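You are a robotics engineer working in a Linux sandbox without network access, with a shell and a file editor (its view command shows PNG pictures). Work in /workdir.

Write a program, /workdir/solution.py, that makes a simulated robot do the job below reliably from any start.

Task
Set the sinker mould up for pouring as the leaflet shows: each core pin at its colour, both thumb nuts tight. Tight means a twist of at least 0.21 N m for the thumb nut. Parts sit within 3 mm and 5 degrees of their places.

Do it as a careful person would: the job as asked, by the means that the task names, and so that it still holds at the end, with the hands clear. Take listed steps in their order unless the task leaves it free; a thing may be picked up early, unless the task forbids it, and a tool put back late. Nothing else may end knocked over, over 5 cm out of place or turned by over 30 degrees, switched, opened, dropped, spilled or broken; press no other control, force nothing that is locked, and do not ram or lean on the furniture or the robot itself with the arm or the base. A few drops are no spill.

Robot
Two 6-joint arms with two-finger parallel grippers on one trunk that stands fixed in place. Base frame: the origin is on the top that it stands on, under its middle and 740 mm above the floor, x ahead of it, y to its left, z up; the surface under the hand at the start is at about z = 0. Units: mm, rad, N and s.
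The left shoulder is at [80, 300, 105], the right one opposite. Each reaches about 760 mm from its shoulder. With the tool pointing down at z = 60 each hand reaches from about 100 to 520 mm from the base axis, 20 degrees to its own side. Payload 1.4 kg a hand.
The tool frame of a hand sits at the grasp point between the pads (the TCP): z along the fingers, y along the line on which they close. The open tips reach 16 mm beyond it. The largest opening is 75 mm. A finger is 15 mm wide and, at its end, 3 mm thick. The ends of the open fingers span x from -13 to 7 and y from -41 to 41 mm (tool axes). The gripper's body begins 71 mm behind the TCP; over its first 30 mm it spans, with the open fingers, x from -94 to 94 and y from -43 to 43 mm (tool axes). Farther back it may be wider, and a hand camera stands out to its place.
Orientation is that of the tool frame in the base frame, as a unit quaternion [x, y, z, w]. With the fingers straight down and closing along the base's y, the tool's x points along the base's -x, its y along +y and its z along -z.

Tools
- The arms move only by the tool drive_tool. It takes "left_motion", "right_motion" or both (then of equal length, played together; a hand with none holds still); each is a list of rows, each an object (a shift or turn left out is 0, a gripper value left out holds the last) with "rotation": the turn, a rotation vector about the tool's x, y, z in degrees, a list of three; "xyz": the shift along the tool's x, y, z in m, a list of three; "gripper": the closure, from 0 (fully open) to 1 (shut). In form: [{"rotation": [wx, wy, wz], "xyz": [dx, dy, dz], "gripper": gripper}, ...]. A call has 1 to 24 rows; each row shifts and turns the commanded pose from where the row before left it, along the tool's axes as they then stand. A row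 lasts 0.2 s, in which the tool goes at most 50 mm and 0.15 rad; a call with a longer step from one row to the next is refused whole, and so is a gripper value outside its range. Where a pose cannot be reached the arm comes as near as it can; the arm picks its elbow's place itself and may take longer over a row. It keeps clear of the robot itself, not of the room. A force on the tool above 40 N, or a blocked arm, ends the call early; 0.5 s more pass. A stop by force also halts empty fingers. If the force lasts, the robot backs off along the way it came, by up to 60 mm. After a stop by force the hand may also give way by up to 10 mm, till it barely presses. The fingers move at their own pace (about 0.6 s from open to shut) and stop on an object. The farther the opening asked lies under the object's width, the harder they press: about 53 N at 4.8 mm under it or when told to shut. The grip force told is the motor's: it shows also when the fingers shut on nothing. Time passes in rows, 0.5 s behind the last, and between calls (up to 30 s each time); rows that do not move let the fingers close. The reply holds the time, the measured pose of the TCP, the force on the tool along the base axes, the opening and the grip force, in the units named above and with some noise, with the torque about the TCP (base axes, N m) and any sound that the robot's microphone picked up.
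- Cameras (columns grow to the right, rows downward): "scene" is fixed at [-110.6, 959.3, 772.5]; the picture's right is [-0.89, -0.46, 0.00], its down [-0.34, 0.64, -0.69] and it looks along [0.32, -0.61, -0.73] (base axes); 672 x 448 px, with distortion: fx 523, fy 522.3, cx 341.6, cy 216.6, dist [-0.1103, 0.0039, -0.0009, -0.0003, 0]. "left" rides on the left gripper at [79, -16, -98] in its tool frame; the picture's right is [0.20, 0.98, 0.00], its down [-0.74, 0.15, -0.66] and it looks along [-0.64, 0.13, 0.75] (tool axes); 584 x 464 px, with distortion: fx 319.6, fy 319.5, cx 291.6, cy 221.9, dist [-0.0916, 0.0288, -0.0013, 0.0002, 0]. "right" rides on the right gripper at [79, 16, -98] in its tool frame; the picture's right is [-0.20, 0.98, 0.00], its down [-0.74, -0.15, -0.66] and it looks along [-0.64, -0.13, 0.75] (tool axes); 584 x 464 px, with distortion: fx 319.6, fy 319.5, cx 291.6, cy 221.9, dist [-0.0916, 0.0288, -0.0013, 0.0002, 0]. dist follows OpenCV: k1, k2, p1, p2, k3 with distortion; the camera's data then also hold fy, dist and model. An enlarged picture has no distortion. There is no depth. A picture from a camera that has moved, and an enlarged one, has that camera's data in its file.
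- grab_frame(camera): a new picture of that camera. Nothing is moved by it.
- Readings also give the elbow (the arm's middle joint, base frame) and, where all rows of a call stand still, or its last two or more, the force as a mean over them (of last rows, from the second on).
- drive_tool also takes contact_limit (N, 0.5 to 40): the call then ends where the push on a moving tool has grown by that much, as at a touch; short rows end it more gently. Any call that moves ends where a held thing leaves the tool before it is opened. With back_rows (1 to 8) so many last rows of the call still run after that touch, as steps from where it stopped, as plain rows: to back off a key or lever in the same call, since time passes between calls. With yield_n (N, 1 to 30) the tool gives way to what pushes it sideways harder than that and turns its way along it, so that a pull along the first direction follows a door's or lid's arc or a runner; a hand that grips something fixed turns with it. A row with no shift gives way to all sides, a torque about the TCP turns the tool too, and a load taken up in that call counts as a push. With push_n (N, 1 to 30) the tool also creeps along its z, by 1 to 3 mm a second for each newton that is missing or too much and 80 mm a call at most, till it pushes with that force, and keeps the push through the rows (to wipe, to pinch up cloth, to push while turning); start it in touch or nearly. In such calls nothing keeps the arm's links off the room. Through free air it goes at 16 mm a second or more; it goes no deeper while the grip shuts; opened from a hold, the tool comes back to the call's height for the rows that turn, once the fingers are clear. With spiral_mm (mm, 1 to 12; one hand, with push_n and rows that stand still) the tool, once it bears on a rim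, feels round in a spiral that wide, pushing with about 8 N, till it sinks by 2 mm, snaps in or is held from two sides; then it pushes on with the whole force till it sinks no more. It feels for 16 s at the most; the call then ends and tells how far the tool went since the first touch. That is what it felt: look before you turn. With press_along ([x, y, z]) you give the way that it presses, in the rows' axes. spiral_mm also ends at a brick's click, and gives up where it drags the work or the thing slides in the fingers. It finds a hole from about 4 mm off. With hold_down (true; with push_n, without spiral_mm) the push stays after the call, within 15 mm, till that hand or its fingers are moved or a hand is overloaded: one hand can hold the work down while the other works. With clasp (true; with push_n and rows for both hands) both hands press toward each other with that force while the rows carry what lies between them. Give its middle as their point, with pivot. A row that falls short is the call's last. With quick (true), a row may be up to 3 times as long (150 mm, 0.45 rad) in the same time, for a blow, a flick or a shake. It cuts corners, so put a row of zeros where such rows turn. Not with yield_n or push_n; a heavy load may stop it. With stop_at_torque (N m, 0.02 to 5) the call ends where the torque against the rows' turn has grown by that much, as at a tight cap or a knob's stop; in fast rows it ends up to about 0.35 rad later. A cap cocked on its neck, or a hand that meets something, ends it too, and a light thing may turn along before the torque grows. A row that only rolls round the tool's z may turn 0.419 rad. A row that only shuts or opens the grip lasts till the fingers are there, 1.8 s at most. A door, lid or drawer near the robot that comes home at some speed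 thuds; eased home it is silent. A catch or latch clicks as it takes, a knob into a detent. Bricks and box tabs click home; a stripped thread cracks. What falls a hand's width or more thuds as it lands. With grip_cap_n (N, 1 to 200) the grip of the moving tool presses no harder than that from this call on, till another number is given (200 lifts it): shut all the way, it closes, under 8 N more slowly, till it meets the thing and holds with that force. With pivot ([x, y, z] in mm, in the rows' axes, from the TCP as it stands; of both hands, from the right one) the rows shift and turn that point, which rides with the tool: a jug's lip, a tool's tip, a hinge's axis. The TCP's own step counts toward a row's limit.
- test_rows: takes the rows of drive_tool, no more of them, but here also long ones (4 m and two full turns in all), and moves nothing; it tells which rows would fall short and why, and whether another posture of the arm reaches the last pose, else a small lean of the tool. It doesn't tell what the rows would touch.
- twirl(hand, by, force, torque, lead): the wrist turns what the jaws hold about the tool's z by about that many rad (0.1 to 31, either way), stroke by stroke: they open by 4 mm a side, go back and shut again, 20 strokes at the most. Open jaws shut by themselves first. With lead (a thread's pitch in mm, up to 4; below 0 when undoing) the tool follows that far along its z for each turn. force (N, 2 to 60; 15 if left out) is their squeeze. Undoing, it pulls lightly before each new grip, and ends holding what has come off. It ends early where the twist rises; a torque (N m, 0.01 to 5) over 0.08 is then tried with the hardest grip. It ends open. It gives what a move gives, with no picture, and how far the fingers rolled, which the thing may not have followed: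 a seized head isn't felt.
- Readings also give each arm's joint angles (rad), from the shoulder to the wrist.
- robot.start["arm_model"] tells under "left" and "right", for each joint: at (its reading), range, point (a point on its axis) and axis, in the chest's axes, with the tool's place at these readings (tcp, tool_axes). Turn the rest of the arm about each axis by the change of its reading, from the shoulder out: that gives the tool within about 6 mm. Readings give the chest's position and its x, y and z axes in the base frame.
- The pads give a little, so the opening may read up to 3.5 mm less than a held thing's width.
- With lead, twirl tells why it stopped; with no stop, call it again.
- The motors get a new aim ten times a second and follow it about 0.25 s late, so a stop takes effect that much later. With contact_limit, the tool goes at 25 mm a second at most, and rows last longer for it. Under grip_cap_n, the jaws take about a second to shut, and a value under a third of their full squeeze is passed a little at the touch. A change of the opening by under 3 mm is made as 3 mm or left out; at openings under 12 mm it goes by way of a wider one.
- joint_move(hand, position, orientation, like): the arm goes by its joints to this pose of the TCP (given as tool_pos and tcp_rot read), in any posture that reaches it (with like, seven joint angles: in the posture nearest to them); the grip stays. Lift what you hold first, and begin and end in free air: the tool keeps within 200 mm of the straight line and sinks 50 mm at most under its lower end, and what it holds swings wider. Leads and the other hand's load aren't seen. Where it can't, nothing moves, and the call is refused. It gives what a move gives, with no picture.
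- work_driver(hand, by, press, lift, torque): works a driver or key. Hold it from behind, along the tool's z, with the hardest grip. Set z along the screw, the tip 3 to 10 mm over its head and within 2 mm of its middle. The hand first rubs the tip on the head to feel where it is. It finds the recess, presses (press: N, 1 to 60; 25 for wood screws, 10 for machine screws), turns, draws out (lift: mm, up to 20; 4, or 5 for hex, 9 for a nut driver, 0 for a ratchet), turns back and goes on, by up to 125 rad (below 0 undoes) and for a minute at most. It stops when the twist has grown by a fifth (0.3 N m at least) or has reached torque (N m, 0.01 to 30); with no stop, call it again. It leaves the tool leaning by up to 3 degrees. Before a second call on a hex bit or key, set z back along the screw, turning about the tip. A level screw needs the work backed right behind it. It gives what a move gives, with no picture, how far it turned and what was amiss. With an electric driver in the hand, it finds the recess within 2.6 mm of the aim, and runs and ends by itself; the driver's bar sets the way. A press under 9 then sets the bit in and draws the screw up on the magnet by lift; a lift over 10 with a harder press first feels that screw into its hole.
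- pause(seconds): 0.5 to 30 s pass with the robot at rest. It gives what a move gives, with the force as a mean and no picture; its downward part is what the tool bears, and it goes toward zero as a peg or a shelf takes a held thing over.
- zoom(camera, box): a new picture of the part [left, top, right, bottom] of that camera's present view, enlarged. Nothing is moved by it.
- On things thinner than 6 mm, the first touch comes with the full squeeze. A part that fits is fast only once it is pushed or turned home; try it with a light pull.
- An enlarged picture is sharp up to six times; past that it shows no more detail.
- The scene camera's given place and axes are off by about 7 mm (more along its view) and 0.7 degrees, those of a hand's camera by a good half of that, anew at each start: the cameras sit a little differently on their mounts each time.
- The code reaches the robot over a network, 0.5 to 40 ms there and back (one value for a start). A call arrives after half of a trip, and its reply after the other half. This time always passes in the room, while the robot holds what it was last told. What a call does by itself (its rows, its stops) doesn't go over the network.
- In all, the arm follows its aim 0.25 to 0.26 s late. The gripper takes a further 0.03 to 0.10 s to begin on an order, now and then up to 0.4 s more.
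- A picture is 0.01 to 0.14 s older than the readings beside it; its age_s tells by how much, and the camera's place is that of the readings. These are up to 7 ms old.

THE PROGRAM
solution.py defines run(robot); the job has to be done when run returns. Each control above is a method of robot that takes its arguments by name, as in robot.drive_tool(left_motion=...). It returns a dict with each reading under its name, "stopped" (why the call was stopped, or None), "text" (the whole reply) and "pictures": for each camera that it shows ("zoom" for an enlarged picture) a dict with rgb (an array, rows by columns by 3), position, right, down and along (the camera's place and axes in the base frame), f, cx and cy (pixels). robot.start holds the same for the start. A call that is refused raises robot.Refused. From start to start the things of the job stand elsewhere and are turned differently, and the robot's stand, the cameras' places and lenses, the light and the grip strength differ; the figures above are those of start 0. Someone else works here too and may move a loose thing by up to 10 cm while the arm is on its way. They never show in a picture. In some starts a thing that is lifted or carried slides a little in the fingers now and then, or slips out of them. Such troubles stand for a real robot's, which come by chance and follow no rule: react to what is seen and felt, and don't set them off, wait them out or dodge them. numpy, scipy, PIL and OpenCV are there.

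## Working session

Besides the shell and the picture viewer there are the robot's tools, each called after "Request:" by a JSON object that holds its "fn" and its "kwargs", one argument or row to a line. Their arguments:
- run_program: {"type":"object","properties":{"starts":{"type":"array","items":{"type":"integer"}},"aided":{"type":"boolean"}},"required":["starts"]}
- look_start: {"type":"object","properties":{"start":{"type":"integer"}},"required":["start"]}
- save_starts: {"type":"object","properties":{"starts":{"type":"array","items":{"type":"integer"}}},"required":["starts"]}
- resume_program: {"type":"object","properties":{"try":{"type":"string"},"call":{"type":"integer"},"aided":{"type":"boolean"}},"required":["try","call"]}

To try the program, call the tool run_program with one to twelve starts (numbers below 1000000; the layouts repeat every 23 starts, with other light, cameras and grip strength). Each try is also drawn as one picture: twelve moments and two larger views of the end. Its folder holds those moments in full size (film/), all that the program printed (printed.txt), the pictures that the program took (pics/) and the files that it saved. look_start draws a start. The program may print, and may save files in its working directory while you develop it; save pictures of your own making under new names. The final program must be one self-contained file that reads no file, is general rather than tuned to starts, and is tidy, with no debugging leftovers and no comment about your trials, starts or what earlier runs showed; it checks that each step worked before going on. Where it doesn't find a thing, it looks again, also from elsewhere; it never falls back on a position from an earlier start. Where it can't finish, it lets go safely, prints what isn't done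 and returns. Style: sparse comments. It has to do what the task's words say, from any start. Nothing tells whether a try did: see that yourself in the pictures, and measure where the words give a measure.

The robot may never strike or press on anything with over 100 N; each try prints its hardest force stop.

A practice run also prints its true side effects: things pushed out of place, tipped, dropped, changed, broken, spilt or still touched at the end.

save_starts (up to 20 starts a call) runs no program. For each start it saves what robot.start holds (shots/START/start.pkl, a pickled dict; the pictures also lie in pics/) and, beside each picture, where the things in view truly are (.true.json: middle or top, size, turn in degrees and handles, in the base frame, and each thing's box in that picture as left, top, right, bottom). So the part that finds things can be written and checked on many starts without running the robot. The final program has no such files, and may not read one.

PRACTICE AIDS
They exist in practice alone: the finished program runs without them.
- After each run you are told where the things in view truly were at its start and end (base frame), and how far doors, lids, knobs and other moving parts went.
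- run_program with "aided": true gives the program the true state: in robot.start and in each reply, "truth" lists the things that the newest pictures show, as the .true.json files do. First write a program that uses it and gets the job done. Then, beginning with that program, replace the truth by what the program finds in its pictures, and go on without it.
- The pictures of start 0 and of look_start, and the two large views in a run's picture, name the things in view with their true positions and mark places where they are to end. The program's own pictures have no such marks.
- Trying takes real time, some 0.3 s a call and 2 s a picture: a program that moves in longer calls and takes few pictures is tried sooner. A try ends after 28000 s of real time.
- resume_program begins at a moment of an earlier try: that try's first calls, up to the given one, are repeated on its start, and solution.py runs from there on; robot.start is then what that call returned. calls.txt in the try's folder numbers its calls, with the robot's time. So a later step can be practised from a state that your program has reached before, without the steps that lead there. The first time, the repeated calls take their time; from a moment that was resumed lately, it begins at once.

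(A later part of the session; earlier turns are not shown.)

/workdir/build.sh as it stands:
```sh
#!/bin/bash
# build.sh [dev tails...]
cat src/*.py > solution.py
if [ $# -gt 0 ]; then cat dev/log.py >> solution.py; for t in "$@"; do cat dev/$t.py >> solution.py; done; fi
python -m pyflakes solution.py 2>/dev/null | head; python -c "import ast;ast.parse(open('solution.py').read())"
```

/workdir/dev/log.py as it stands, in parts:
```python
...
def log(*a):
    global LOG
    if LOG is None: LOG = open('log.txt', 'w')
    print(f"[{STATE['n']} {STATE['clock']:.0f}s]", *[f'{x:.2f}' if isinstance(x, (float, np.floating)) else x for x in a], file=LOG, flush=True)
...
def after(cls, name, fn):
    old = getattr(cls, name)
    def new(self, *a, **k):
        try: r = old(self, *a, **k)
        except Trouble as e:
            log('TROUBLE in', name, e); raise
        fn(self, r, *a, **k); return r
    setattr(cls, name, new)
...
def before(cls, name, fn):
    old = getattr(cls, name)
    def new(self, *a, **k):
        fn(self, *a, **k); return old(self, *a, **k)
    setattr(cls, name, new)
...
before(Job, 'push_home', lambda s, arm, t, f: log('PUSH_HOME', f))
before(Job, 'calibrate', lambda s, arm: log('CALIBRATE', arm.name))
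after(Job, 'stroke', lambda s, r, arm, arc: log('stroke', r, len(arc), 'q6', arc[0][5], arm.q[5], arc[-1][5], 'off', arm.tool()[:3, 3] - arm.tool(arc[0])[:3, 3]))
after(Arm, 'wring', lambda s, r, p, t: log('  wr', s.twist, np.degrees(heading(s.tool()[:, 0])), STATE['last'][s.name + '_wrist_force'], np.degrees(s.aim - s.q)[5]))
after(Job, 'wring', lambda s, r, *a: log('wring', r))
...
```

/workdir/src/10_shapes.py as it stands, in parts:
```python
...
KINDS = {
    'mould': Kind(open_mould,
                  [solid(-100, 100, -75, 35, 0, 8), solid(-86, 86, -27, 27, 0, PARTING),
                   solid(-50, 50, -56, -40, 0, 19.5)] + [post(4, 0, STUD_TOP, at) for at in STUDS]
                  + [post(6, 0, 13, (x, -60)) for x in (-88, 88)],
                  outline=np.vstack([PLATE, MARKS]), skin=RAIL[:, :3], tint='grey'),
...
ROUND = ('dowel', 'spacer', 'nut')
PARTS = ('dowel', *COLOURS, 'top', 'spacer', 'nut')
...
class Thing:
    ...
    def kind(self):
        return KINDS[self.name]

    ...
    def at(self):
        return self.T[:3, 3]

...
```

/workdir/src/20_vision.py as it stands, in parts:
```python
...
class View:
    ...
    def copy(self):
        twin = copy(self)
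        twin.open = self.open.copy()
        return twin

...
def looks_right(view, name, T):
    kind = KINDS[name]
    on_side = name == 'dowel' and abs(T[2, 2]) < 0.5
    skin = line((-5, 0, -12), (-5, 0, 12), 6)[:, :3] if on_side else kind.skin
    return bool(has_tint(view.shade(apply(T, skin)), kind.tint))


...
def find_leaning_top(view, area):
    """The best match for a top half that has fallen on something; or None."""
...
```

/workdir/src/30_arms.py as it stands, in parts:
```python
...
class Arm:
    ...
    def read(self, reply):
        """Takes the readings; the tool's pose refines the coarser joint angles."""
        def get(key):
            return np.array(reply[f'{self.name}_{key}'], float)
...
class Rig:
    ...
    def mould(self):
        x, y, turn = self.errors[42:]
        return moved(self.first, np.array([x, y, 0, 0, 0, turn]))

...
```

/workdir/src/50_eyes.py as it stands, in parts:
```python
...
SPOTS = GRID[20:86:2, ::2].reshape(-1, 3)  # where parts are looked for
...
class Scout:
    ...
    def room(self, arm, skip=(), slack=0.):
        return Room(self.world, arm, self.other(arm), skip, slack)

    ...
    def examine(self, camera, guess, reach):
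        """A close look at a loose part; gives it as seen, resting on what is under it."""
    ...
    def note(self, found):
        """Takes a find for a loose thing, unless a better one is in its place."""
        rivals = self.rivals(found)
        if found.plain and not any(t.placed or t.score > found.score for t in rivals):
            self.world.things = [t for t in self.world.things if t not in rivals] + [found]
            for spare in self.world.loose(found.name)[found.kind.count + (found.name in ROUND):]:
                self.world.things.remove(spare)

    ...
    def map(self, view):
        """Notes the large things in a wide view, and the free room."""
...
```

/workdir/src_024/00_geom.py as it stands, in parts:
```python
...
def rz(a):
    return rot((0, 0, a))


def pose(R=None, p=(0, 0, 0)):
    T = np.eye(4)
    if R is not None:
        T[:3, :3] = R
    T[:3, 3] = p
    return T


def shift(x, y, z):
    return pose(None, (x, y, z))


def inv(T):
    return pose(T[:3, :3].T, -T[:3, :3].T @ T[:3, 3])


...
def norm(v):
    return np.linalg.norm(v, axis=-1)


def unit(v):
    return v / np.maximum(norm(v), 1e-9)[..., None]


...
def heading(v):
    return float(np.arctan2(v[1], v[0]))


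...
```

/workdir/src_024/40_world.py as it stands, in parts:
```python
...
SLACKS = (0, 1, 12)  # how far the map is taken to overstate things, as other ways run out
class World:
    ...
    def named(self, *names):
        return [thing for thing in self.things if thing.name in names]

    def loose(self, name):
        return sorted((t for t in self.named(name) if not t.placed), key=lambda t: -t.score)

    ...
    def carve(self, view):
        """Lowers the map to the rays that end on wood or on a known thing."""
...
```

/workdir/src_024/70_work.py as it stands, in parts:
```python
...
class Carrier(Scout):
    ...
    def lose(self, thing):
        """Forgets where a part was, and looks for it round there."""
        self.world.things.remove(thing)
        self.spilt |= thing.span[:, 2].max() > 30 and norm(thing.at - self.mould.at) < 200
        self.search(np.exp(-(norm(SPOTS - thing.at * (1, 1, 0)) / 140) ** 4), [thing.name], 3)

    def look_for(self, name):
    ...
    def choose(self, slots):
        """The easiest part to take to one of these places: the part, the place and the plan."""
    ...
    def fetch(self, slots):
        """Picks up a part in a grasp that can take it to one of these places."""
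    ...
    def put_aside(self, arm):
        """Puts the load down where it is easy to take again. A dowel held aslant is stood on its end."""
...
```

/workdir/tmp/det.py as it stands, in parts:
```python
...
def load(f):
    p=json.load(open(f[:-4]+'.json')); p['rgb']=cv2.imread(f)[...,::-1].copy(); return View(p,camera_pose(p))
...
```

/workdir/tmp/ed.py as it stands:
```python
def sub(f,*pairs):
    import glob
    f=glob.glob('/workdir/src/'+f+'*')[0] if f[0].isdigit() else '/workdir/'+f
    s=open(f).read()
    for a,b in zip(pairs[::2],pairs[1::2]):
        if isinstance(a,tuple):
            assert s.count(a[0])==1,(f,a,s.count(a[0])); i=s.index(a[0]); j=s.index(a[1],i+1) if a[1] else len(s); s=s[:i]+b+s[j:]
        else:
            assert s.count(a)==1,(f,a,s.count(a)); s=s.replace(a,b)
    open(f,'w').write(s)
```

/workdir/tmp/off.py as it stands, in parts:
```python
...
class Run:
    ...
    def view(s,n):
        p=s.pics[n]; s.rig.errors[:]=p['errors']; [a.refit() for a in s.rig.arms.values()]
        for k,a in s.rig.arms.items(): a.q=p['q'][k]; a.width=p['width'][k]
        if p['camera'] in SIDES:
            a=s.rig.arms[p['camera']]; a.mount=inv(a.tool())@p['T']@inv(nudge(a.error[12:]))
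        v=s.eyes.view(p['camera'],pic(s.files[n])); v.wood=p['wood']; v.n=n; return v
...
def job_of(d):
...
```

View /workdir/tmp/m.png

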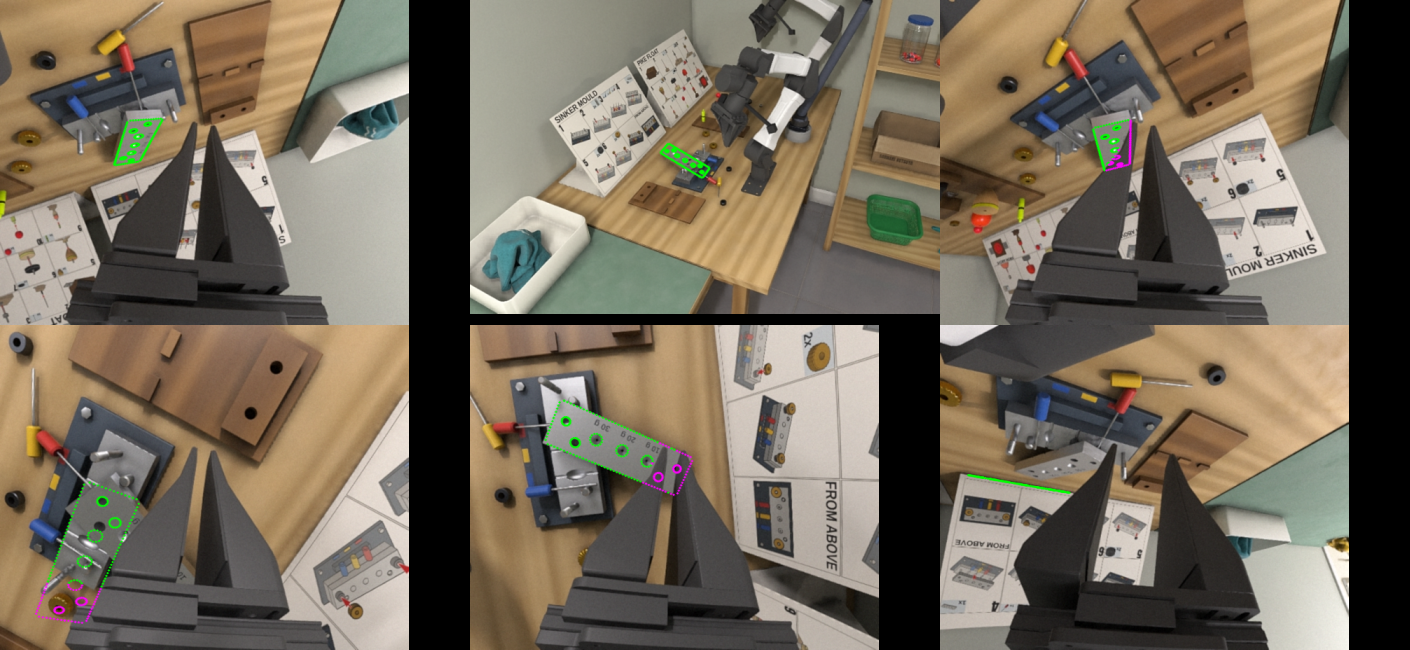

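```bash
cd /workdir && grep -n "misses" src/*.py; cat > tmp/e.py <<'E'
from ed import sub
sub('10','    misses: int = 0\n','')
sub('20',
'''             for T in guesses if looks_right(view, 'top', T) for slant in slants]
    return max(found, key=lambda thing: thing.score, default=None)
''','''             for T in guesses if looks_right(view, 'top', T) for slant in slants]
    found = [top for top in found if top.score > 0.7 and unit(view.eye - top.at) @ top.T[:3, 2] > 0.35]
    return max(found, key=lambda thing: thing.score, default=None)
''')
sub('50',
'''        elif name == 'top':
            poses = [pose(rz(heading(guess.T[:, 0]) + turn), guess.at) for turn in (0, np.pi)]
''','''        elif name == 'top' and guess.at[2] > 13:
            poses, tilt = [guess.T, guess.T @ pose(rz(np.pi))], 0.08
        elif name == 'top':
            poses = [pose(rz(heading(guess.T[:, 0]) + turn), guess.at) for turn in (0, np.pi)]
''',
'''        self.world.carve(view)

    def fallen''','''        if self.spilt and not any(t.placed or t.score > 0.7 for t in self.world.named('top')):
            if found := find_leaning_top(view, SPOTS[norm(SPOTS - self.mould.at) < 200]):
                self.note(found)
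        self.world.carve(view)

    def fallen''')
sub('80',
'''            if slot.name == 'top':
                self.put_aside(self.fetch([slot])[0])
''','',
'''    def install(self, slots):
        """Puts a part in one of these places."""
''','''    def uncover(self):
        """Takes off a top half that lies on the mould but not in its place."""
        if not self.world.named('top'):
            self.look_for('top')
        if any(top.at[2] > 13 and norm(top.at - self.mould.at) < 150 for top in self.world.loose('top')):
            self.put_aside(self.fetch(self.steps['top half'])[0])

    def install(self, slots):
        """Puts a part in one of these places."""
        self.uncover()
''')
E
cd tmp && python e.py && cd .. && cat > tmp/t.py <<'E'
exec(open('/workdir/tmp/off.py').read())
d='/workdir/runs/024_start50'
r=Run(d); j=job_of(d); rig=j.rig; j.rig=r.rig; j.eyes=r.eyes; j.spilt=True
print([(t.name,t.at.round().tolist()) for t in j.world.named(*PARTS)])
j.world.things=[t for t in j.world.things if t.name!='top']
v=r.view(350); j.map(v); top=j.world.named('top')[0]; print(top.at,top.score)
v=r.view(393); r.eyes.close=lambda *a:v.copy(); s=j.examine('left',top,20); print(s.at,s.T[:3,2],s.score)
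j.rig=rig
t,s,p=j.choose(j.steps['top half']); print(p.cost,p.room.slack,p.grasp,p.pick,p.stop)
E
python tmp/t.py; python - <<'E'
import json,glob
for s in range(23):
    f=glob.glob(f'/workdir/shots/{s}/**/*scene*.true.json',recursive=True)[0]
    J=json.load(open(f)); J=J if isinstance(J,list) else J.get('things',J)
    print(s,[[round(x) for x in (t.get('middle') or t.get('top'))] for t in J if 'top' in t['name']],end=' ')
E
```

```text
src/10_shapes.py:228:    misses: int = 0
src/30_arms.py:177:        """Goes straight to T; gives by how much that point of the hand misses its place."""
[('nut', [270.0, 212.0, 7.0]), ('nut', [328.0, 150.0, 7.0]), ('dowel', [295.0, 414.0, 27.0]), ('blue', [236.0, 327.0, 26.0]), ('spacer', [122.0, 478.0, 5.0]), ('spacer', [168.0, 309.0, 5.0]), ('dowel', [294.0, 306.0, 27.0]), ('dowel', [223.0, 443.0, 16.0]), ('top', [351.0, 355.0, 8.0]), ('yellow', [140.0, 610.0, 6.0]), ('dowel', [249.0, 343.0, 35.0]), ('red', [200.0, 391.0, 10.0])]
[343.99 349.27  24.21] 0.8724224349075509
[345.17 349.61  28.41] [0.22 0.02 0.98] 0.7383898299477961Traceback (most recent call last):
  File "/workdir/tmp/t.py", line 9, in <module>
    t,s,p=j.choose(j.steps['top half']); print(p.cost,p.room.slack,p.grasp,p.pick,p.stop)
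          ~~~~~~~~^^^^^^^^^^^^^^^^^^^^^
  File "/workdir/src/70_work.py", line 67, in choose
    self.lose(pairs[0][0])
    ~~~~~~~~~^^^^^^^^^^^^^
  File "/workdir/src/70_work.py", line 41, in lose
    self.search(np.exp(-(norm(SPOTS - thing.at * (1, 1, 0)) / 140) ** 4), [thing.name], 3)
    ~~~~~~~~~~~^^^^^^^^^^^^^^^^^^^^^^^^^^^^^^^^^^^^^^^^^^^^^^^^^^^^^^^^^^^^^^^^^^^^^^^^^^^
  File "/workdir/src/50_eyes.py", line 358, in search
    self.go_to_best(arm, lambda finder: weights[likely] @ finder.sees(SPOTS[likely]))
    ~~~~~~~~~~~~~~~^^^^^^^^^^^^^^^^^^^^^^^^^^^^^^^^^^^^^^^^^^^^^^^^^^^^^^^^^^^^^^^^^^
  File "/workdir/src/50_eyes.py", line 134, in go_to_best
    self.go(arm, q)
    ~~~~~~~^^^^^^^^
  File "/workdir/src/50_eyes.py", line 117, in go
    arm.jump(raised(arm, arm.q, arm.tool()[2, 3] + 8))
    ~~~~~~~~^^^^^^^^^^^^^^^^^^^^^^^^^^^^^^^^^^^^^^^^^^
  File "/workdir/src/30_arms.py", line 110, in jump
    self.call('joint_move', hand=self.name, position=T[:3, 3].tolist(), like=np.insert(aim, 2, 0).tolist(),
    ~~~~~~~~~^^^^^^^^^^^^^^^^^^^^^^^^^^^^^^^^^^^^^^^^^^^^^^^^^^^^^^^^^^^^^^^^^^^^^^^^^^^^^^^^^^^^^^^^^^^^^^
              orientation=Rotation.from_matrix(T[:3, :3]).as_quat().tolist())
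              ^^^^^^^^^^^^^^^^^^^^^^^^^^^^^^^^^^^^^^^^^^^^^^^^^^^^^^^^^^^^^^^
  File "/workdir/src/30_arms.py", line 91, in call
    reply = getattr(self.robot, control)(**options)
            ~~~~~~~^^^^^^^^^^^^^^^^^^^^^
AttributeError: 'R' object has no attribute 'joint_move'
Traceback (most recent call last):
  File "<stdin>", line 5, in <module>
TypeError: 'NoneType' object is not iterable
```

```bash
cd /workdir && cat > tmp/e.py <<'E'
from ed import sub
sub('80',
('        if any(top.at[2] > 13 and norm','    def install('),
'''        for top in self.world.loose('top'):
            if top.at[2] > 13 and norm(top.at - self.mould.at) < 130:
                self.put_aside(self.fetch([Thing('top', inv(self.mould.T) @ top.T)])[0])

''',
'''        thing.T, thing.placed, slot.placed = self.mould.T @ slot.T, True, True
''','''        thing.T, thing.placed, slot.placed = self.mould.T @ slot.T, True, True
        self.world.thin_out(slot.name)
''')
sub('50',
'''            for spare in self.world.loose(found.name)[found.kind.count + (found.name in ROUND):]:
                self.world.things.remove(spare)
''','''            self.world.thin_out(found.name)
''')
sub('40',
'''    def fixtures(self, but=None):''','''    def thin_out(self, name):
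        """Forgets the poorest finds of a kind, of which there are more than there can be."""
        missing = KINDS[name].count - sum(t.placed for t in self.named(name))
        for spare in self.loose(name)[missing + (missing > 0 and name in ROUND):]:
            self.things.remove(spare)

    def fixtures(self, but=None):''',
'''        boxes = [(shift(*-box[:3]) @ inv(thing.T), box) for thing in world.things
                 if thing not in skip and thing is not arm.load for box in thing.kind.solids]
''','''        skip = [*skip, arm.load] + [t for t in world.named(*ROUND) if slack == SLACKS[-1] and not (t.sure or t.placed)]
        boxes = [(shift(*-box[:3]) @ inv(thing.T), box) for thing in world.things
                 if thing not in skip for box in thing.kind.solids]
''')
E
cd tmp && python e.py && cd .. && sed -i "s/t,s,p=j.choose(j.steps\['top half'\])/j.world.thin_out('dowel'); t,s,p=j.choose([Thing('top',inv(j.mould.T)@top.T)])/" tmp/t.py && python tmp/t.py 2>&1 | tail -6; grep -h 'have top' runs/02[234]*/log.txt | sed -E 's/.*top\[ *(\S+) +(\S+) +(\S+) *\].*/\3/' | sort | uniq -c; grep -h 'examine.* top\[' runs/02[1234]*/log.txt | sed -E 's/.*-> top\[ *(\S+) +(\S+) +(\S+) *\].*s(.*)/\3 \4/' | sort -n | tail -4
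```

```text
[343.99 349.27  24.21] 0.8724224349075509
[345.17 349.61  28.41] [0.22 0.02 0.98] 0.7383898299477961
0.962185792839276 0 Grasp(width=54, pinch=(0, 0, 16.5), along=0.0, tilt=np.float64(0.17453292519943295), turn=3.141592653589793, play=18.0, toll=0.0, aside=False) [[ -0.87   0.48  -0.06 345.04]
 [  0.49   0.87  -0.08 350.57]
 [  0.02  -0.1   -0.99  40.62]
 [  0.     0.     0.     1.  ]] None
     36 8.
10. 0.84
10.1 0.69
17.5 0.34
23.3 0.24
```

```bash
cd /workdir && cat > tmp/e.py <<'E'
from ed import sub
sub('40',
'''        for spare in self.loose(name)[missing + (missing > 0 and name in ROUND):]:
            self.things.remove(spare)
''','''        self.forget(*self.loose(name)[missing + (missing > 0 and name in ROUND):])
''',
'''    def thin_out(self, name):''','''    def forget(self, *things):
        self.things = [thing for thing in self.things if thing not in things]

    def thin_out(self, name):''')
sub('50','''            self.world.things = [t for t in self.world.things if t not in rivals] + [found]
''','''            self.world.forget(*rivals)
            self.world.things.append(found)
''')
sub('70','self.world.things.remove(thing)','self.world.forget(thing)')
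sub('dev/log.py',"lambda s, r, p, t: log('  wr'","lambda s, r, *a: log('  wr'",
"before(Job, 'calibrate'","after(Job, 'turner', lambda s, r, *a: log('turner', r.name))\nbefore(Job, 'calibrate'")
E
cd tmp && python e.py && cd .. && ./build.sh none && python -c "import solution" && python tmp/t.py 2>&1 | tail -1
```

```text
 [  0.     0.     0.     1.  ]] None
```

Request:
{"fn": "run_program", "kwargs": {
  "starts": [49,58,59,60,61,62,63,64,65,66,67,68]
}}

```text
start 49: the program ran to its end; ended at 1493 s after 1026 calls; force stops 0; side effects: none; picture: runs/025_start49/film.png
truly, at the start (base frame, mm): steel dowel middle [551.0, 277.0, 14.0], turned 30.0 degrees; steel dowel middle [394.0, 14.0, 14.0], turned -106.0 degrees; red core pin middle [270.0, 80.0, 15.0], turned -5.0 degrees; yellow core pin middle [159.0, 236.0, 6.0], turned 140.0 degrees; blue core pin middle [106.0, 0.0, 6.0], turned 178.0 degrees; mould top middle [335.0, 312.0, 8.0], turned -9.0 degrees; steel spacer middle [452.0, 12.0, 5.0], turned -78.0 degrees; steel spacer middle [492.0, 69.0, 5.0], turned -160.0 degrees; thumb nut middle [414.0, -91.0, 8.0], turned -145.0 degrees; thumb nut middle [410.0, -214.0, 8.0], turned -32.0 degrees; lime antenna middle [432.0, -290.0, 38.0], turned -90.0 degrees; balsa belly middle [352.0, -290.0, 34.0], turned -90.0 degrees; peg board middle [354.0, -290.0, 17.0], turned -90.0 degrees; white collar middle [417.0, -375.0, 5.0], turned -90.0 degrees; pin board middle [357.0, 197.0, 10.0], turned -90.0 degrees; orange crown middle [427.0, -445.0, 15.0], turned -90.0 degrees
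truly, at the end (base frame, mm): steel dowel middle [345.0, -44.0, 27.0], turned -121.0 degrees; red core pin middle [317.0, 43.0, 26.0], turned -90.0 degrees; yellow core pin middle [318.0, 10.0, 26.0], turned -90.0 degrees; blue core pin middle [317.0, -23.0, 26.0], turned -90.0 degrees; mould top middle [332.0, 10.0, 34.0], turned -90.0 degrees; steel spacer middle [325.0, 82.0, 47.0], turned -92.0 degrees; steel spacer middle [326.0, -62.0, 47.0], turned 153.0 degrees; thumb nut middle [326.0, -62.0, 59.0], turned -140.0 degrees; thumb nut middle [326.0, 82.0, 59.0], turned 59.0 degrees; float stem middle [272.0, -290.0, 86.0], turned -90.0 degrees; balsa belly middle [352.0, -290.0, 34.0], turned -90.0 degrees; small steel ring middle [257.0, -520.0, 5.0], turned -90.0 degrees; peg board middle [354.0, -290.0, 17.0], turned -90.0 degrees; pin board middle [357.0, 197.0, 10.0], turned -90.0 degrees; black band middle [327.0, -535.0, 5.0], turned -90.0 degrees; white collar middle [417.0, -375.0, 5.0], turned -90.0 degrees
The mould is set up.

start 58: the program ran to its end; ended at 1273 s after 873 calls; force stops 0; side effects: none; picture: runs/025_start58/film.png
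truly, at the start (base frame, mm): steel dowel middle [395.0, 472.0, 14.0], turned 171.0 degrees; red core pin middle [160.0, 503.0, 10.0], turned -41.0 degrees; yellow core pin middle [140.0, 712.0, 6.0], turned 35.0 degrees; blue core pin middle [1.0, 520.0, 6.0], turned 11.0 degrees; mould top middle [331.0, 404.0, 8.0], turned -93.0 degrees; steel spacer middle [403.0, 541.0, 5.0], turned -83.0 degrees; steel spacer middle [246.0, 216.0, 5.0], turned 46.0 degrees; thumb nut middle [254.0, 283.0, 8.0], turned -22.0 degrees; thumb nut middle [343.0, 212.0, 8.0], turned -48.0 degrees; sinker mould leaflet middle [530.0, 426.0, 133.0], turned -91.0 degrees; red sight bead middle [367.0, -130.0, 10.0], turned -90.0 degrees; lime antenna middle [332.0, 110.0, 38.0], turned -90.0 degrees; balsa belly middle [252.0, 110.0, 34.0], turned -90.0 degrees; peg board middle [254.0, 110.0, 17.0], turned -90.0 degrees; black band middle [227.0, -135.0, 5.0], turned -90.0 degrees; orange crown middle [327.0, -45.0, 15.0], turned -90.0 degrees
truly, at the end (base frame, mm): steel dowel middle [245.0, 464.0, 27.0], turned -159.0 degrees; red core pin middle [217.0, 443.0, 26.0], turned -90.0 degrees; yellow core pin middle [217.0, 410.0, 26.0], turned -90.0 degrees; blue core pin middle [217.0, 377.0, 26.0], turned -90.0 degrees; mould top middle [231.0, 410.0, 34.0], turned -90.0 degrees; steel spacer middle [226.0, 482.0, 47.0], turned -86.0 degrees; steel spacer middle [227.0, 338.0, 47.0], turned 62.0 degrees; thumb nut middle [226.0, 338.0, 59.0], turned 8.0 degrees; thumb nut middle [226.0, 482.0, 59.0], turned 3.0 degrees; pin board middle [257.0, 597.0, 10.0], turned -90.0 degrees; black band middle [227.0, -135.0, 5.0], turned -90.0 degrees; red sight bead middle [367.0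, -130.0, 10.0], turned -90.0 degrees; orange crown middle [327.0, -45.0, 15.0], turned -90.0 degrees; sinker mould leaflet middle [530.0, 426.0, 133.0], turned -91.0 degrees; float stem middle [172.0, 110.0, 86.0], turned -90.0 degrees; pike float leaflet middle [531.0, -15.0, 133.0], turned -90.0 degrees
The mould is set up.

start 59: the program ran to its end; ended at 1297 s after 866 calls; force stops 0; side effects: none; picture: runs/025_start59/film.png
truly, at the start (base frame, mm): steel dowel middle [155.0, 465.0, 14.0], turned 145.0 degrees; steel dowel middle [260.0, 603.0, 22.0], turned 25.0 degrees; red core pin middle [231.0, 470.0, 7.0], turned 3.0 degrees; yellow core pin middle [126.0, 654.0, 6.0], turned 27.0 degrees; blue core pin middle [168.0, 565.0, 10.0], turned 101.0 degrees; mould top middle [392.0, 387.0, 8.0], turned 66.0 degrees; steel spacer middle [422.0, 208.0, 5.0], turned -33.0 degrees; thumb nut middle [346.0, 220.0, 8.0], turned -133.0 degrees; thumb nut middle [390.0, 159.0, 8.0], turned -91.0 degrees; red sight bead middle [417.0, -180.0, 10.0], turned -90.0 degrees; large brass ring middle [352.0, -175.0, 5.0], turned -90.0 degrees; sinker mould leaflet middle [568.0, 376.0, 133.0], turned -90.0 degrees; black band middle [277.0, -185.0, 5.0], turned -90.0 degrees; orange crown middle [377.0, -95.0, 15.0], turned -90.0 degrees; small steel ring middle [207.0, -170.0, 5.0], turned -90.0 degrees; balsa belly middle [302.0, 60.0, 34.0], turned -90.0 degrees
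truly, at the end (base frame, mm): steel dowel middle [295.0, 414.0, 27.0], turned 26.0 degrees; steel dowel middle [295.0, 306.0, 27.0], turned 11.0 degrees; red core pin middle [267.0, 393.0, 26.0], turned 71.0 degrees; yellow core pin middle [267.0, 360.0, 26.0], turned -90.0 degrees; blue core pin middle [266.0, 327.0, 26.0], turned -90.0 degrees; mould top middle [282.0, 360.0, 34.0], turned -90.0 degrees; steel spacer middle [276.0, 432.0, 47.0], turned 22.0 degrees; steel spacer middle [277.0, 288.0, 47.0], turned 41.0 degrees; thumb nut middle [276.0, 432.0, 59.0], turned -84.0 degrees; thumb nut middle [276.0, 288.0, 59.0], turned -85.0 degrees; pin board middle [307.0, 547.0, 10.0], turned -90.0 degrees; large brass ring middle [352.0, -175.0, 5.0], turned -90.0 degrees; red sight bead middle [417.0, -180.0, 10.0], turned -90.0 degrees; orange crown middle [377.0, -95.0, 15.0], turned -90.0 degrees; float stem middle [222.0, 60.0, 86.0], turned -90.0 degrees; sinker mould leaflet middle [568.0, 376.0, 133.0], turned -90.0 degrees
The mould is set up.

start 60: the program ran to its end; ended at 765 s after 606 calls; force stops 1, the hardest at 40 N; side effects: none; picture: runs/025_start60/film.png
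truly, at the start (base frame, mm): steel dowel middle [473.0, 153.0, 14.0], turned 68.0 degrees; steel dowel middle [431.0, 309.0, 14.0], turned 77.0 degrees; red core pin middle [150.0, 62.0, 6.0], turned 130.0 degrees; yellow core pin middle [224.0, 264.0, 14.0], turned 54.0 degrees; blue core pin middle [221.0, 166.0, 10.0], turned -57.0 degrees; mould top middle [446.0, -60.0, 8.0], turned 70.0 degrees; steel spacer middle [399.0, 80.0, 5.0], turned -20.0 degrees; steel spacer middle [487.0, -195.0, 5.0], turned 71.0 degrees; thumb nut middle [357.0, -149.0, 8.0], turned -91.0 degrees; thumb nut middle [202.0, -43.0, 8.0], turned -154.0 degrees; lime antenna middle [432.0, -290.0, 38.0], turned -90.0 degrees; balsa belly middle [352.0, -290.0, 34.0], turned -90.0 degrees; peg board middle [354.0, -290.0, 17.0], turned -90.0 degrees; white collar middle [417.0, -375.0, 5.0], turned -90.0 degrees; pin board middle [330.0, 193.0, 10.0], turned -90.0 degrees; orange crown middle [427.0, -445.0, 15.0], turned -90.0 degrees
truly, at the end (base frame, mm): steel dowel middle [345.0, 64.0, 27.0], turned 127.0 degrees; steel dowel middle [345.0, -44.0, 27.0], turned 123.0 degrees; red core pin middle [317.0, 43.0, 26.0], turned -89.0 degrees; yellow core pin middle [318.0, 10.0, 26.0], turned -90.0 degrees; blue core pin middle [318.0, -23.0, 26.0], turned -90.0 degrees; mould top middle [446.0, -60.0, 8.0], turned 70.0 degrees; steel spacer middle [399.0, 80.0, 5.0], turned -20.0 degrees; steel spacer middle [487.0, -195.0, 5.0], turned 71.0 degrees; thumb nut middle [357.0, -149.0, 8.0], turned -91.0 degrees; thumb nut middle [202.0, -43.0, 8.0], turned -154.0 degrees; float stem middle [272.0, -290.0, 86.0], turned -90.0 degrees; small steel ring middle [257.0, -520.0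, 5.0], turned -90.0 degrees; peg board middle [354.0, -290.0, 17.0], turned -90.0 degrees; pin board middle [330.0, 193.0, 10.0], turned -90.0 degrees; black band middle [327.0, -535.0, 5.0], turned -90.0 degrees; white collar middle [417.0, -375.0, 5.0], turned -90.0 degrees
Not done: top half, spacers, thumb nuts (there is no way to take the top).

start 61: the program ran to its end; ended at 1798 s after 1415 calls; force stops 0; side effects: none; picture: runs/025_start61/film.png
truly, at the start (base frame, mm): steel dowel middle [458.0, 259.0, 14.0], turned -7.0 degrees; steel dowel middle [409.0, 469.0, 22.0], turned 34.0 degrees; red core pin middle [260.0, 403.0, 14.0], turned -90.0 degrees; yellow core pin middle [151.0, 550.0, 6.0], turned 112.0 degrees; blue core pin middle [108.0, 473.0, 6.0], turned 70.0 degrees; mould top middle [389.0, 270.0, 8.0], turned -82.0 degrees; steel spacer middle [167.0, 119.0, 5.0], turned -102.0 degrees; steel spacer middle [356.0, 72.0, 5.0], turned -7.0 degrees; thumb nut middle [218.0, 82.0, 8.0], turned -127.0 degrees; thumb nut middle [306.0, 107.0, 8.0], turned 121.0 degrees; red sight bead middle [417.0, -280.0, 10.0], turned -90.0 degrees; large brass ring middle [352.0, -275.0, 5.0], turned -90.0 degrees; orange crown middle [377.0, -195.0, 15.0], turned -90.0 degrees; sinker mould leaflet middle [581.0, 260.0, 133.0], turned -90.0 degrees; pin board middle [307.0, 447.0, 10.0], turned -90.0 degrees; white collar middle [367.0, -125.0, 5.0], turned -90.0 degrees
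truly, at the end (base frame, mm): steel dowel middle [295.0, 314.0, 27.0], turned -145.0 degrees; steel dowel middle [295.0, 206.0, 27.0], turned 51.0 degrees; red core pin middle [266.0, 293.0, 26.0], turned -90.0 degrees; yellow core pin middle [266.0, 260.0, 26.0], turned -90.0 degrees; blue core pin middle [267.0, 227.0, 26.0], turned -90.0 degrees; mould top middle [281.0, 260.0, 34.0], turned -90.0 degrees; steel spacer middle [277.0, 332.0, 47.0], turned -25.0 degrees; steel spacer middle [276.0, 188.0, 47.0], turned -52.0 degrees; thumb nut middle [276.0, 188.0, 59.0], turned -122.0 degrees; thumb nut middle [276.0, 332.0, 59.0], turned 155.0 degrees; black band middle [277.0, -285.0, 5.0], turned -90.0 degrees; large brass ring middle [352.0, -275.0, 5.0], turned -90.0 degrees; pin board middle [307.0, 447.0, 10.0], turned -90.0 degrees; orange crown middle [377.0, -195.0, 15.0], turned -90.0 degrees; red sight bead middle [417.0, -280.0, 10.0], turned -90.0 degrees; white collar middle [367.0, -125.0, 5.0], turned -90.0 degrees
The mould is set up.

start 62: the program ran to its end; ended at 1321 s after 901 calls; force stops 0; side effects: none; picture: runs/025_start62/film.png
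truly, at the start (base frame, mm): steel dowel middle [347.0, 475.0, 22.0], turned 168.0 degrees; steel dowel middle [124.0, 255.0, 14.0], turned 147.0 degrees; red core pin middle [260.0, 435.0, 14.0], turned -91.0 degrees; yellow core pin middle [245.0, 568.0, 7.0], turned 63.0 degrees; blue core pin middle [161.0, 438.0, 6.0], turned 156.0 degrees; mould top middle [406.0, 233.0, 8.0], turned -94.0 degrees; steel spacer middle [328.0, 326.0, 5.0], turned -138.0 degrees; steel spacer middle [176.0, 185.0, 5.0], turned -94.0 degrees; thumb nut middle [261.0, 91.0, 8.0], turned -156.0 degrees; thumb nut middle [426.0, 58.0, 8.0], turned -11.0 degrees; red sight bead middle [417.0, -280.0, 10.0], turned -90.0 degrees; large brass ring middle [352.0, -275.0, 5.0], turned -90.0 degrees; orange crown middle [377.0, -195.0, 15.0], turned -90.0 degrees; white collar middle [367.0, -125.0, 5.0], turned -90.0 degrees; pin board middle [308.0, 479.0, 10.0], turned -91.0 degrees; pike float leaflet middle [581.0, -165.0, 133.0], turned -90.0 degrees
truly, at the end (base frame, mm): steel dowel middle [295.0, 206.0, 27.0], turned 94.0 degrees; steel dowel middle [295.0, 314.0, 27.0], turned 102.0 degrees; red core pin middle [267.0, 293.0, 26.0], turned -90.0 degrees; yellow core pin middle [266.0, 260.0, 26.0], turned -89.0 degrees; blue core pin middle [266.0, 227.0, 26.0], turned -90.0 degrees; mould top middle [281.0, 260.0, 34.0], turned -90.0 degrees; steel spacer middle [276.0, 187.0, 47.0], turned -169.0 degrees; steel spacer middle [276.0, 333.0, 47.0], turned -63.0 degrees; thumb nut middle [276.0, 188.0, 59.0], turned -153.0 degrees; thumb nut middle [276.0, 332.0, 59.0], turned 52.0 degrees; pin board middle [308.0, 479.0, 10.0], turned -91.0 degrees; red sight bead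 middle [417.0, -280.0, 10.0], turned -90.0 degrees; white collar middle [367.0, -125.0, 5.0], turned -90.0 degrees; float stem middle [222.0, -40.0, 86.0], turned -90.0 degrees; balsa belly middle [302.0, -40.0, 34.0], turned -90.0 degrees; lime antenna middle [382.0, -40.0, 38.0], turned -90.0 degrees
The mould is set up.

start 63: the program ran to its end; ended at 1266 s after 888 calls; force stops 0; side effects: none; picture: runs/025_start63/film.png
truly, at the start (base frame, mm): steel dowel middle [343.0, 396.0, 22.0], turned 16.0 degrees; steel dowel middle [345.0, 164.0, 14.0], turned -91.0 degrees; red core pin middle [195.0, 354.0, 9.0], turned 170.0 degrees; yellow core pin middle [141.0, 415.0, 6.0], turned -162.0 degrees; blue core pin middle [260.0, 447.0, 15.0], turned -90.0 degrees; mould top middle [419.0, 192.0, 8.0], turned 100.0 degrees; steel spacer middle [269.0, 41.0, 5.0], turned -130.0 degrees; steel spacer middle [386.0, 346.0, 5.0], turned 132.0 degrees; thumb nut middle [164.0, 149.0, 8.0], turned -177.0 degrees; thumb nut middle [196.0, 87.0, 8.0], turned 21.0 degrees; red sight bead middle [417.0, -280.0, 10.0], turned -90.0 degrees; large brass ring middle [352.0, -275.0, 5.0], turned -90.0 degrees; orange crown middle [377.0, -195.0, 15.0], turned -90.0 degrees; black band middle [277.0, -285.0, 5.0], turned -90.0 degrees; sinker mould leaflet middle [581.0, 260.0, 133.0], turned -90.0 degrees; pin board middle [307.0, 447.0, 10.0], turned -90.0 degrees
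truly, at the end (base frame, mm): steel dowel middle [295.0, 314.0, 27.0], turned -74.0 degrees; steel dowel middle [295.0, 206.0, 27.0], turned -45.0 degrees; red core pin middle [266.0, 293.0, 26.0], turned -90.0 degrees; yellow core pin middle [267.0, 260.0, 26.0], turned -90.0 degrees; blue core pin middle [266.0, 227.0, 26.0], turned -90.0 degrees; mould top middle [282.0, 260.0, 34.0], turned -90.0 degrees; steel spacer middle [277.0, 332.0, 47.0], turned -101.0 degrees; steel spacer middle [276.0, 187.0, 47.0], turned 84.0 degrees; thumb nut middle [276.0, 332.0, 59.0], turned -129.0 degrees; thumb nut middle [276.0, 188.0, 59.0], turned 26.0 degrees; black band middle [277.0, -285.0, 5.0], turned -90.0 degrees; small steel ring middle [207.0, -270.0, 5.0], turned -90.0 degrees; large brass ring middle [352.0, -275.0, 5.0], turned -90.0 degrees; pin board middle [307.0, 447.0, 10.0], turned -90.0 degrees; orange crown middle [377.0, -195.0, 15.0], turned -90.0 degrees; red sight bead middle [417.0, -280.0, 10.0], turned -90.0 degrees
The mould is set up.

start 64: the program ran to its end; ended at 1308 s after 894 calls; force stops 0; side effects: none; picture: runs/025_start64/film.png
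truly, at the start (base frame, mm): steel dowel middle [368.0, 221.0, 14.0], turned 116.0 degrees; red core pin middle [134.0, 500.0, 6.0], turned 53.0 degrees; yellow core pin middle [227.0, 672.0, 6.0], turned -131.0 degrees; blue core pin middle [228.0, 597.0, 14.0], turned -67.0 degrees; mould top middle [381.0, 387.0, 8.0], turned 94.0 degrees; steel spacer middle [442.0, 371.0, 5.0], turned -63.0 degrees; steel spacer middle [304.0, 220.0, 5.0], turned -173.0 degrees; thumb nut middle [227.0, 231.0, 8.0], turned -121.0 degrees; thumb nut middle [144.0, 185.0, 8.0], turned 53.0 degrees; red sight bead middle [417.0, -180.0, 10.0], turned -90.0 degrees; large brass ring middle [352.0, -175.0, 5.0], turned -90.0 degrees; sinker mould leaflet middle [575.0, 394.0, 133.0], turned -88.0 degrees; black band middle [277.0, -185.0, 5.0], turned -90.0 degrees; orange crown middle [377.0, -95.0, 15.0], turned -90.0 degrees; lime antenna middle [382.0, 60.0, 38.0], turned -90.0 degrees; small steel ring middle [207.0, -170.0, 5.0], turned -90.0 degrees
truly, at the end (base frame, mm): steel dowel middle [295.0, 306.0, 27.0], turned 162.0 degrees; steel dowel middle [295.0, 414.0, 27.0], turned 77.0 degrees; red core pin middle [266.0, 393.0, 26.0], turned -90.0 degrees; yellow core pin middle [266.0, 360.0, 26.0], turned -90.0 degrees; blue core pin middle [266.0, 327.0, 26.0], turned -90.0 degrees; mould top middle [281.0, 360.0, 34.0], turned -90.0 degrees; steel spacer middle [276.0, 432.0, 47.0], turned -108.0 degrees; steel spacer middle [276.0, 288.0, 47.0], turned -159.0 degrees; thumb nut middle [276.0, 288.0, 59.0], turned -116.0 degrees; thumb nut middle [276.0, 432.0, 59.0], turned 89.0 degrees; black band middle [277.0, -185.0, 5.0], turned -90.0 degrees; small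 steel ring middle [207.0, -170.0, 5.0], turned -90.0 degrees; large brass ring middle [352.0, -175.0, 5.0], turned -90.0 degrees; pin board middle [307.0, 547.0, 10.0], turned -90.0 degrees; red sight bead middle [417.0, -180.0, 10.0], turned -90.0 degrees; orange crown middle [377.0, -95.0, 15.0], turned -90.0 degrees
The mould is set up.

start 65: the program ran to its end; ended at 1512 s after 1034 calls; force stops 0; side effects: none; picture: runs/025_start65/film.png
truly, at the start (base frame, mm): steel dowel middle [430.0, 335.0, 5.0], turned 82.0 degrees; steel dowel middle [392.0, 115.0, 14.0], turned 32.0 degrees; red core pin middle [77.0, 95.0, 6.0], turned 8.0 degrees; yellow core pin middle [278.0, 431.0, 7.0], turned 100.0 degrees; blue core pin middle [288.0, 262.0, 6.0], turned -85.0 degrees; mould top middle [324.0, 104.0, 8.0], turned -78.0 degrees; steel spacer middle [402.0, 26.0, 5.0], turned -28.0 degrees; steel spacer middle [365.0, -20.0, 5.0], turned 48.0 degrees; thumb nut middle [303.0, -48.0, 8.0], turned -72.0 degrees; thumb nut middle [278.0, -103.0, 8.0], turned -65.0 degrees; pike float leaflet middle [531.0, -315.0, 133.0], turned -90.0 degrees; orange crown middle [327.0, -345.0, 15.0], turned -90.0 degrees; white collar middle [317.0, -275.0, 5.0], turned -90.0 degrees; pin board middle [296.0, 332.0, 10.0], turned -96.0 degrees; lime antenna middle [332.0, -190.0, 38.0], turned -90.0 degrees; red sight bead middle [367.0, -430.0, 10.0], turned -90.0 degrees
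truly, at the end (base frame, mm): steel dowel middle [245.0, 164.0, 27.0], turned 166.0 degrees; steel dowel middle [245.0, 56.0, 27.0], turned 3.0 degrees; red core pin middle [217.0, 143.0, 26.0], turned -90.0 degrees; yellow core pin middle [216.0, 110.0, 26.0], turned 89.0 degrees; blue core pin middle [217.0, 77.0, 26.0], turned -90.0 degrees; mould top middle [232.0, 110.0, 34.0], turned -90.0 degrees; steel spacer middle [226.0, 38.0, 47.0], turned -97.0 degrees; steel spacer middle [226.0, 182.0, 47.0], turned 63.0 degrees; thumb nut middle [226.0, 182.0, 59.0], turned -55.0 degrees; thumb nut middle [226.0, 38.0, 59.0], turned -150.0 degrees; balsa belly middle [252.0, -190.0, 34.0], turned -90.0 degrees; float stem middle [172.0, -190.0, 86.0], turned -90.0 degrees; lime antenna middle [332.0, -190.0, 38.0], turned -90.0 degrees; orange crown middle [327.0, -345.0, 15.0], turned -90.0 degrees; pin board middle [296.0, 332.0, 10.0], turned -96.0 degrees; peg board middle [254.0, -190.0, 17.0], turned -90.0 degrees
The mould is set up.

start 66: the program ran to its end; ended at 1424 s after 936 calls; force stops 0; side effects: none; picture: runs/025_start66/film.png
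truly, at the start (base frame, mm): steel dowel middle [389.0, 638.0, 14.0], turned 125.0 degrees; steel dowel middle [201.0, 248.0, 14.0], turned -3.0 degrees; red core pin middle [210.0, 470.0, 14.0], turned 143.0 degrees; yellow core pin middle [243.0, 639.0, 7.0], turned 110.0 degrees; blue core pin middle [193.0, 547.0, 14.0], turned 92.0 degrees; mould top middle [405.0, 356.0, 8.0], turned 85.0 degrees; steel spacer middle [92.0, 465.0, 5.0], turned -75.0 degrees; steel spacer middle [85.0, 180.0, 5.0], turned -101.0 degrees; thumb nut middle [416.0, 215.0, 8.0], turned -125.0 degrees; thumb nut middle [307.0, 145.0, 8.0], turned -87.0 degrees; red sight bead middle [417.0, -180.0, 10.0], turned -90.0 degrees; large brass ring middle [352.0, -175.0, 5.0], turned -90.0 degrees; sinker mould leaflet middle [568.0, 408.0, 133.0], turned -92.0 degrees; black band middle [277.0, -185.0, 5.0], turned -90.0 degrees; orange crown middle [377.0, -95.0, 15.0], turned -90.0 degrees; small steel ring middle [207.0, -170.0, 5.0], turned -90.0 degrees
truly, at the end (base frame, mm): steel dowel middle [295.0, 414.0, 27.0], turned 124.0 degrees; red core pin middle [266.0, 393.0, 26.0], turned -90.0 degrees; yellow core pin middle [267.0, 360.0, 26.0], turned 90.0 degrees; blue core pin middle [267.0, 327.0, 26.0], turned -90.0 degrees; mould top middle [281.0, 360.0, 34.0], turned -90.0 degrees; steel spacer middle [277.0, 432.0, 47.0], turned -149.0 degrees; steel spacer middle [277.0, 288.0, 47.0], turned 21.0 degrees; thumb nut middle [276.0, 432.0, 59.0], turned -72.0 degrees; thumb nut middle [276.0, 288.0, 59.0], turned -98.0 degrees; black band middle [277.0, -185.0, 5.0], turned -90.0 degrees; large brass ring middle [352.0, -175.0, 5.0], turned -90.0 degrees; pin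 board middle [307.0, 541.0, 10.0], turned -93.0 degrees; red sight bead middle [417.0, -180.0, 10.0], turned -90.0 degrees; orange crown middle [377.0, -95.0, 15.0], turned -90.0 degrees; white collar middle [367.0, -25.0, 5.0], turned -90.0 degrees; float stem middle [222.0, 60.0, 86.0], turned -90.0 degrees
The mould is set up.

start 67: the program ran to its end; ended at 975 s after 744 calls; force stops 0; side effects: none; picture: runs/025_start67/film.png
truly, at the start (base frame, mm): steel dowel middle [401.0, 26.0, 14.0], turned -3.0 degrees; steel dowel middle [130.0, 274.0, 14.0], turned -137.0 degrees; red core pin middle [264.0, 335.0, 14.0], turned -108.0 degrees; yellow core pin middle [277.0, 442.0, 9.0], turned 141.0 degrees; mould top middle [373.0, 164.0, 8.0], turned 87.0 degrees; steel spacer middle [160.0, 108.0, 5.0], turned -7.0 degrees; steel spacer middle [431.0, 217.0, 5.0], turned -80.0 degrees; thumb nut middle [294.0, 17.0, 8.0], turned -82.0 degrees; thumb nut middle [399.0, -19.0, 8.0], turned -127.0 degrees; orange crown middle [377.0, -295.0, 15.0], turned -90.0 degrees; white collar middle [367.0, -225.0, 5.0], turned -90.0 degrees; red sight bead middle [417.0, -380.0, 10.0], turned -90.0 degrees; pin board middle [322.0, 363.0, 10.0], turned -108.0 degrees; large brass ring middle [352.0, -375.0, 5.0], turned -90.0 degrees; lime antenna middle [382.0, -140.0, 38.0], turned -90.0 degrees; pike float leaflet middle [581.0, -265.0, 133.0], turned -90.0 degrees
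truly, at the end (base frame, mm): steel dowel middle [295.0, 214.0, 27.0], turned 86.0 degrees; red core pin middle [267.0, 193.0, 26.0], turned -91.0 degrees; yellow core pin middle [277.0, 442.0, 9.0], turned 141.0 degrees; blue core pin middle [266.0, 127.0, 26.0], turned -91.0 degrees; mould top middle [373.0, 164.0, 8.0], turned 87.0 degrees; steel spacer middle [160.0, 108.0, 5.0], turned -7.0 degrees; steel spacer middle [431.0, 217.0, 5.0], turned -80.0 degrees; thumb nut middle [294.0, 17.0, 8.0], turned -82.0 degrees; thumb nut middle [399.0, -19.0, 8.0], turned -127.0 degrees; float stem middle [222.0, -140.0, 86.0], turned -90.0 degrees; orange crown middle [377.0, -295.0, 15.0], turned -90.0 degrees; pin board middle [322.0, 363.0, 10.0], turned -108.0 degrees; balsa belly middle [302.0, -140.0, 34.0], turned -90.0 degrees; large brass ring middle [352.0, -375.0, 5.0], turned -90.0 degrees; lime antenna middle [382.0, -140.0, 38.0], turned -90.0 degrees; peg board middle [304.0, -140.0, 17.0], turned -90.0 degrees
Not done: core pins, top half, spacers, thumb nuts (there is no way to take the yellow).

start 68: the program ran to its end; ended at 1819 s after 1322 calls; force stops 0; side effects: none; picture: runs/025_start68/film.png
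truly, at the start (base frame, mm): steel dowel middle [295.0, 115.0, 14.0], turned 34.0 degrees; steel dowel middle [130.0, 103.0, 14.0], turned -89.0 degrees; red core pin middle [245.0, 221.0, 6.0], turned -97.0 degrees; yellow core pin middle [144.0, 377.0, 6.0], turned 30.0 degrees; blue core pin middle [259.0, 316.0, 15.0], turned -93.0 degrees; mould top middle [354.0, 127.0, 8.0], turned -92.0 degrees; steel spacer middle [323.0, -102.0, 5.0], turned -29.0 degrees; steel spacer middle [269.0, -73.0, 5.0], turned 25.0 degrees; thumb nut middle [308.0, -23.0, 8.0], turned 106.0 degrees; thumb nut middle [185.0, -36.0, 8.0], turned 38.0 degrees; pike float leaflet middle [531.0, -315.0, 133.0], turned -90.0 degrees; orange crown middle [327.0, -345.0, 15.0], turned -90.0 degrees; pin board middle [306.0, 313.0, 10.0], turned -93.0 degrees; white collar middle [317.0, -275.0, 5.0], turned -90.0 degrees; lime antenna middle [332.0, -190.0, 38.0], turned -90.0 degrees; red sight bead middle [367.0, -430.0, 10.0], turned -90.0 degrees
truly, at the end (base frame, mm): steel dowel middle [245.0, 164.0, 27.0], turned 7.0 degrees; steel dowel middle [245.0, 56.0, 27.0], turned 32.0 degrees; red core pin middle [217.0, 143.0, 26.0], turned -90.0 degrees; yellow core pin middle [217.0, 110.0, 26.0], turned -90.0 degrees; blue core pin middle [217.0, 77.0, 26.0], turned -90.0 degrees; mould top middle [231.0, 110.0, 34.0], turned -90.0 degrees; steel spacer middle [225.0, 38.0, 47.0], turned -26.0 degrees; thumb nut middle [226.0, 38.0, 59.0], turned 95.0 degrees; thumb nut middle [226.0, 182.0, 59.0], turned 89.0 degrees; small steel ring middle [157.0, -420.0, 5.0], turned -90.0 degrees; black band middle [227.0, -435.0, 5.0], turned -90.0 degrees; pin board middle [306.0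, 313.0, 10.0], turned -93.0 degrees; large brass ring middle [302.0, -425.0, 5.0], turned -90.0 degrees; orange crown middle [327.0, -345.0, 15.0], turned -90.0 degrees; red sight bead middle [367.0, -430.0, 10.0], turned -90.0 degrees; float stem middle [172.0, -190.0, 86.0], turned -90.0 degrees
The mould is set up.
```

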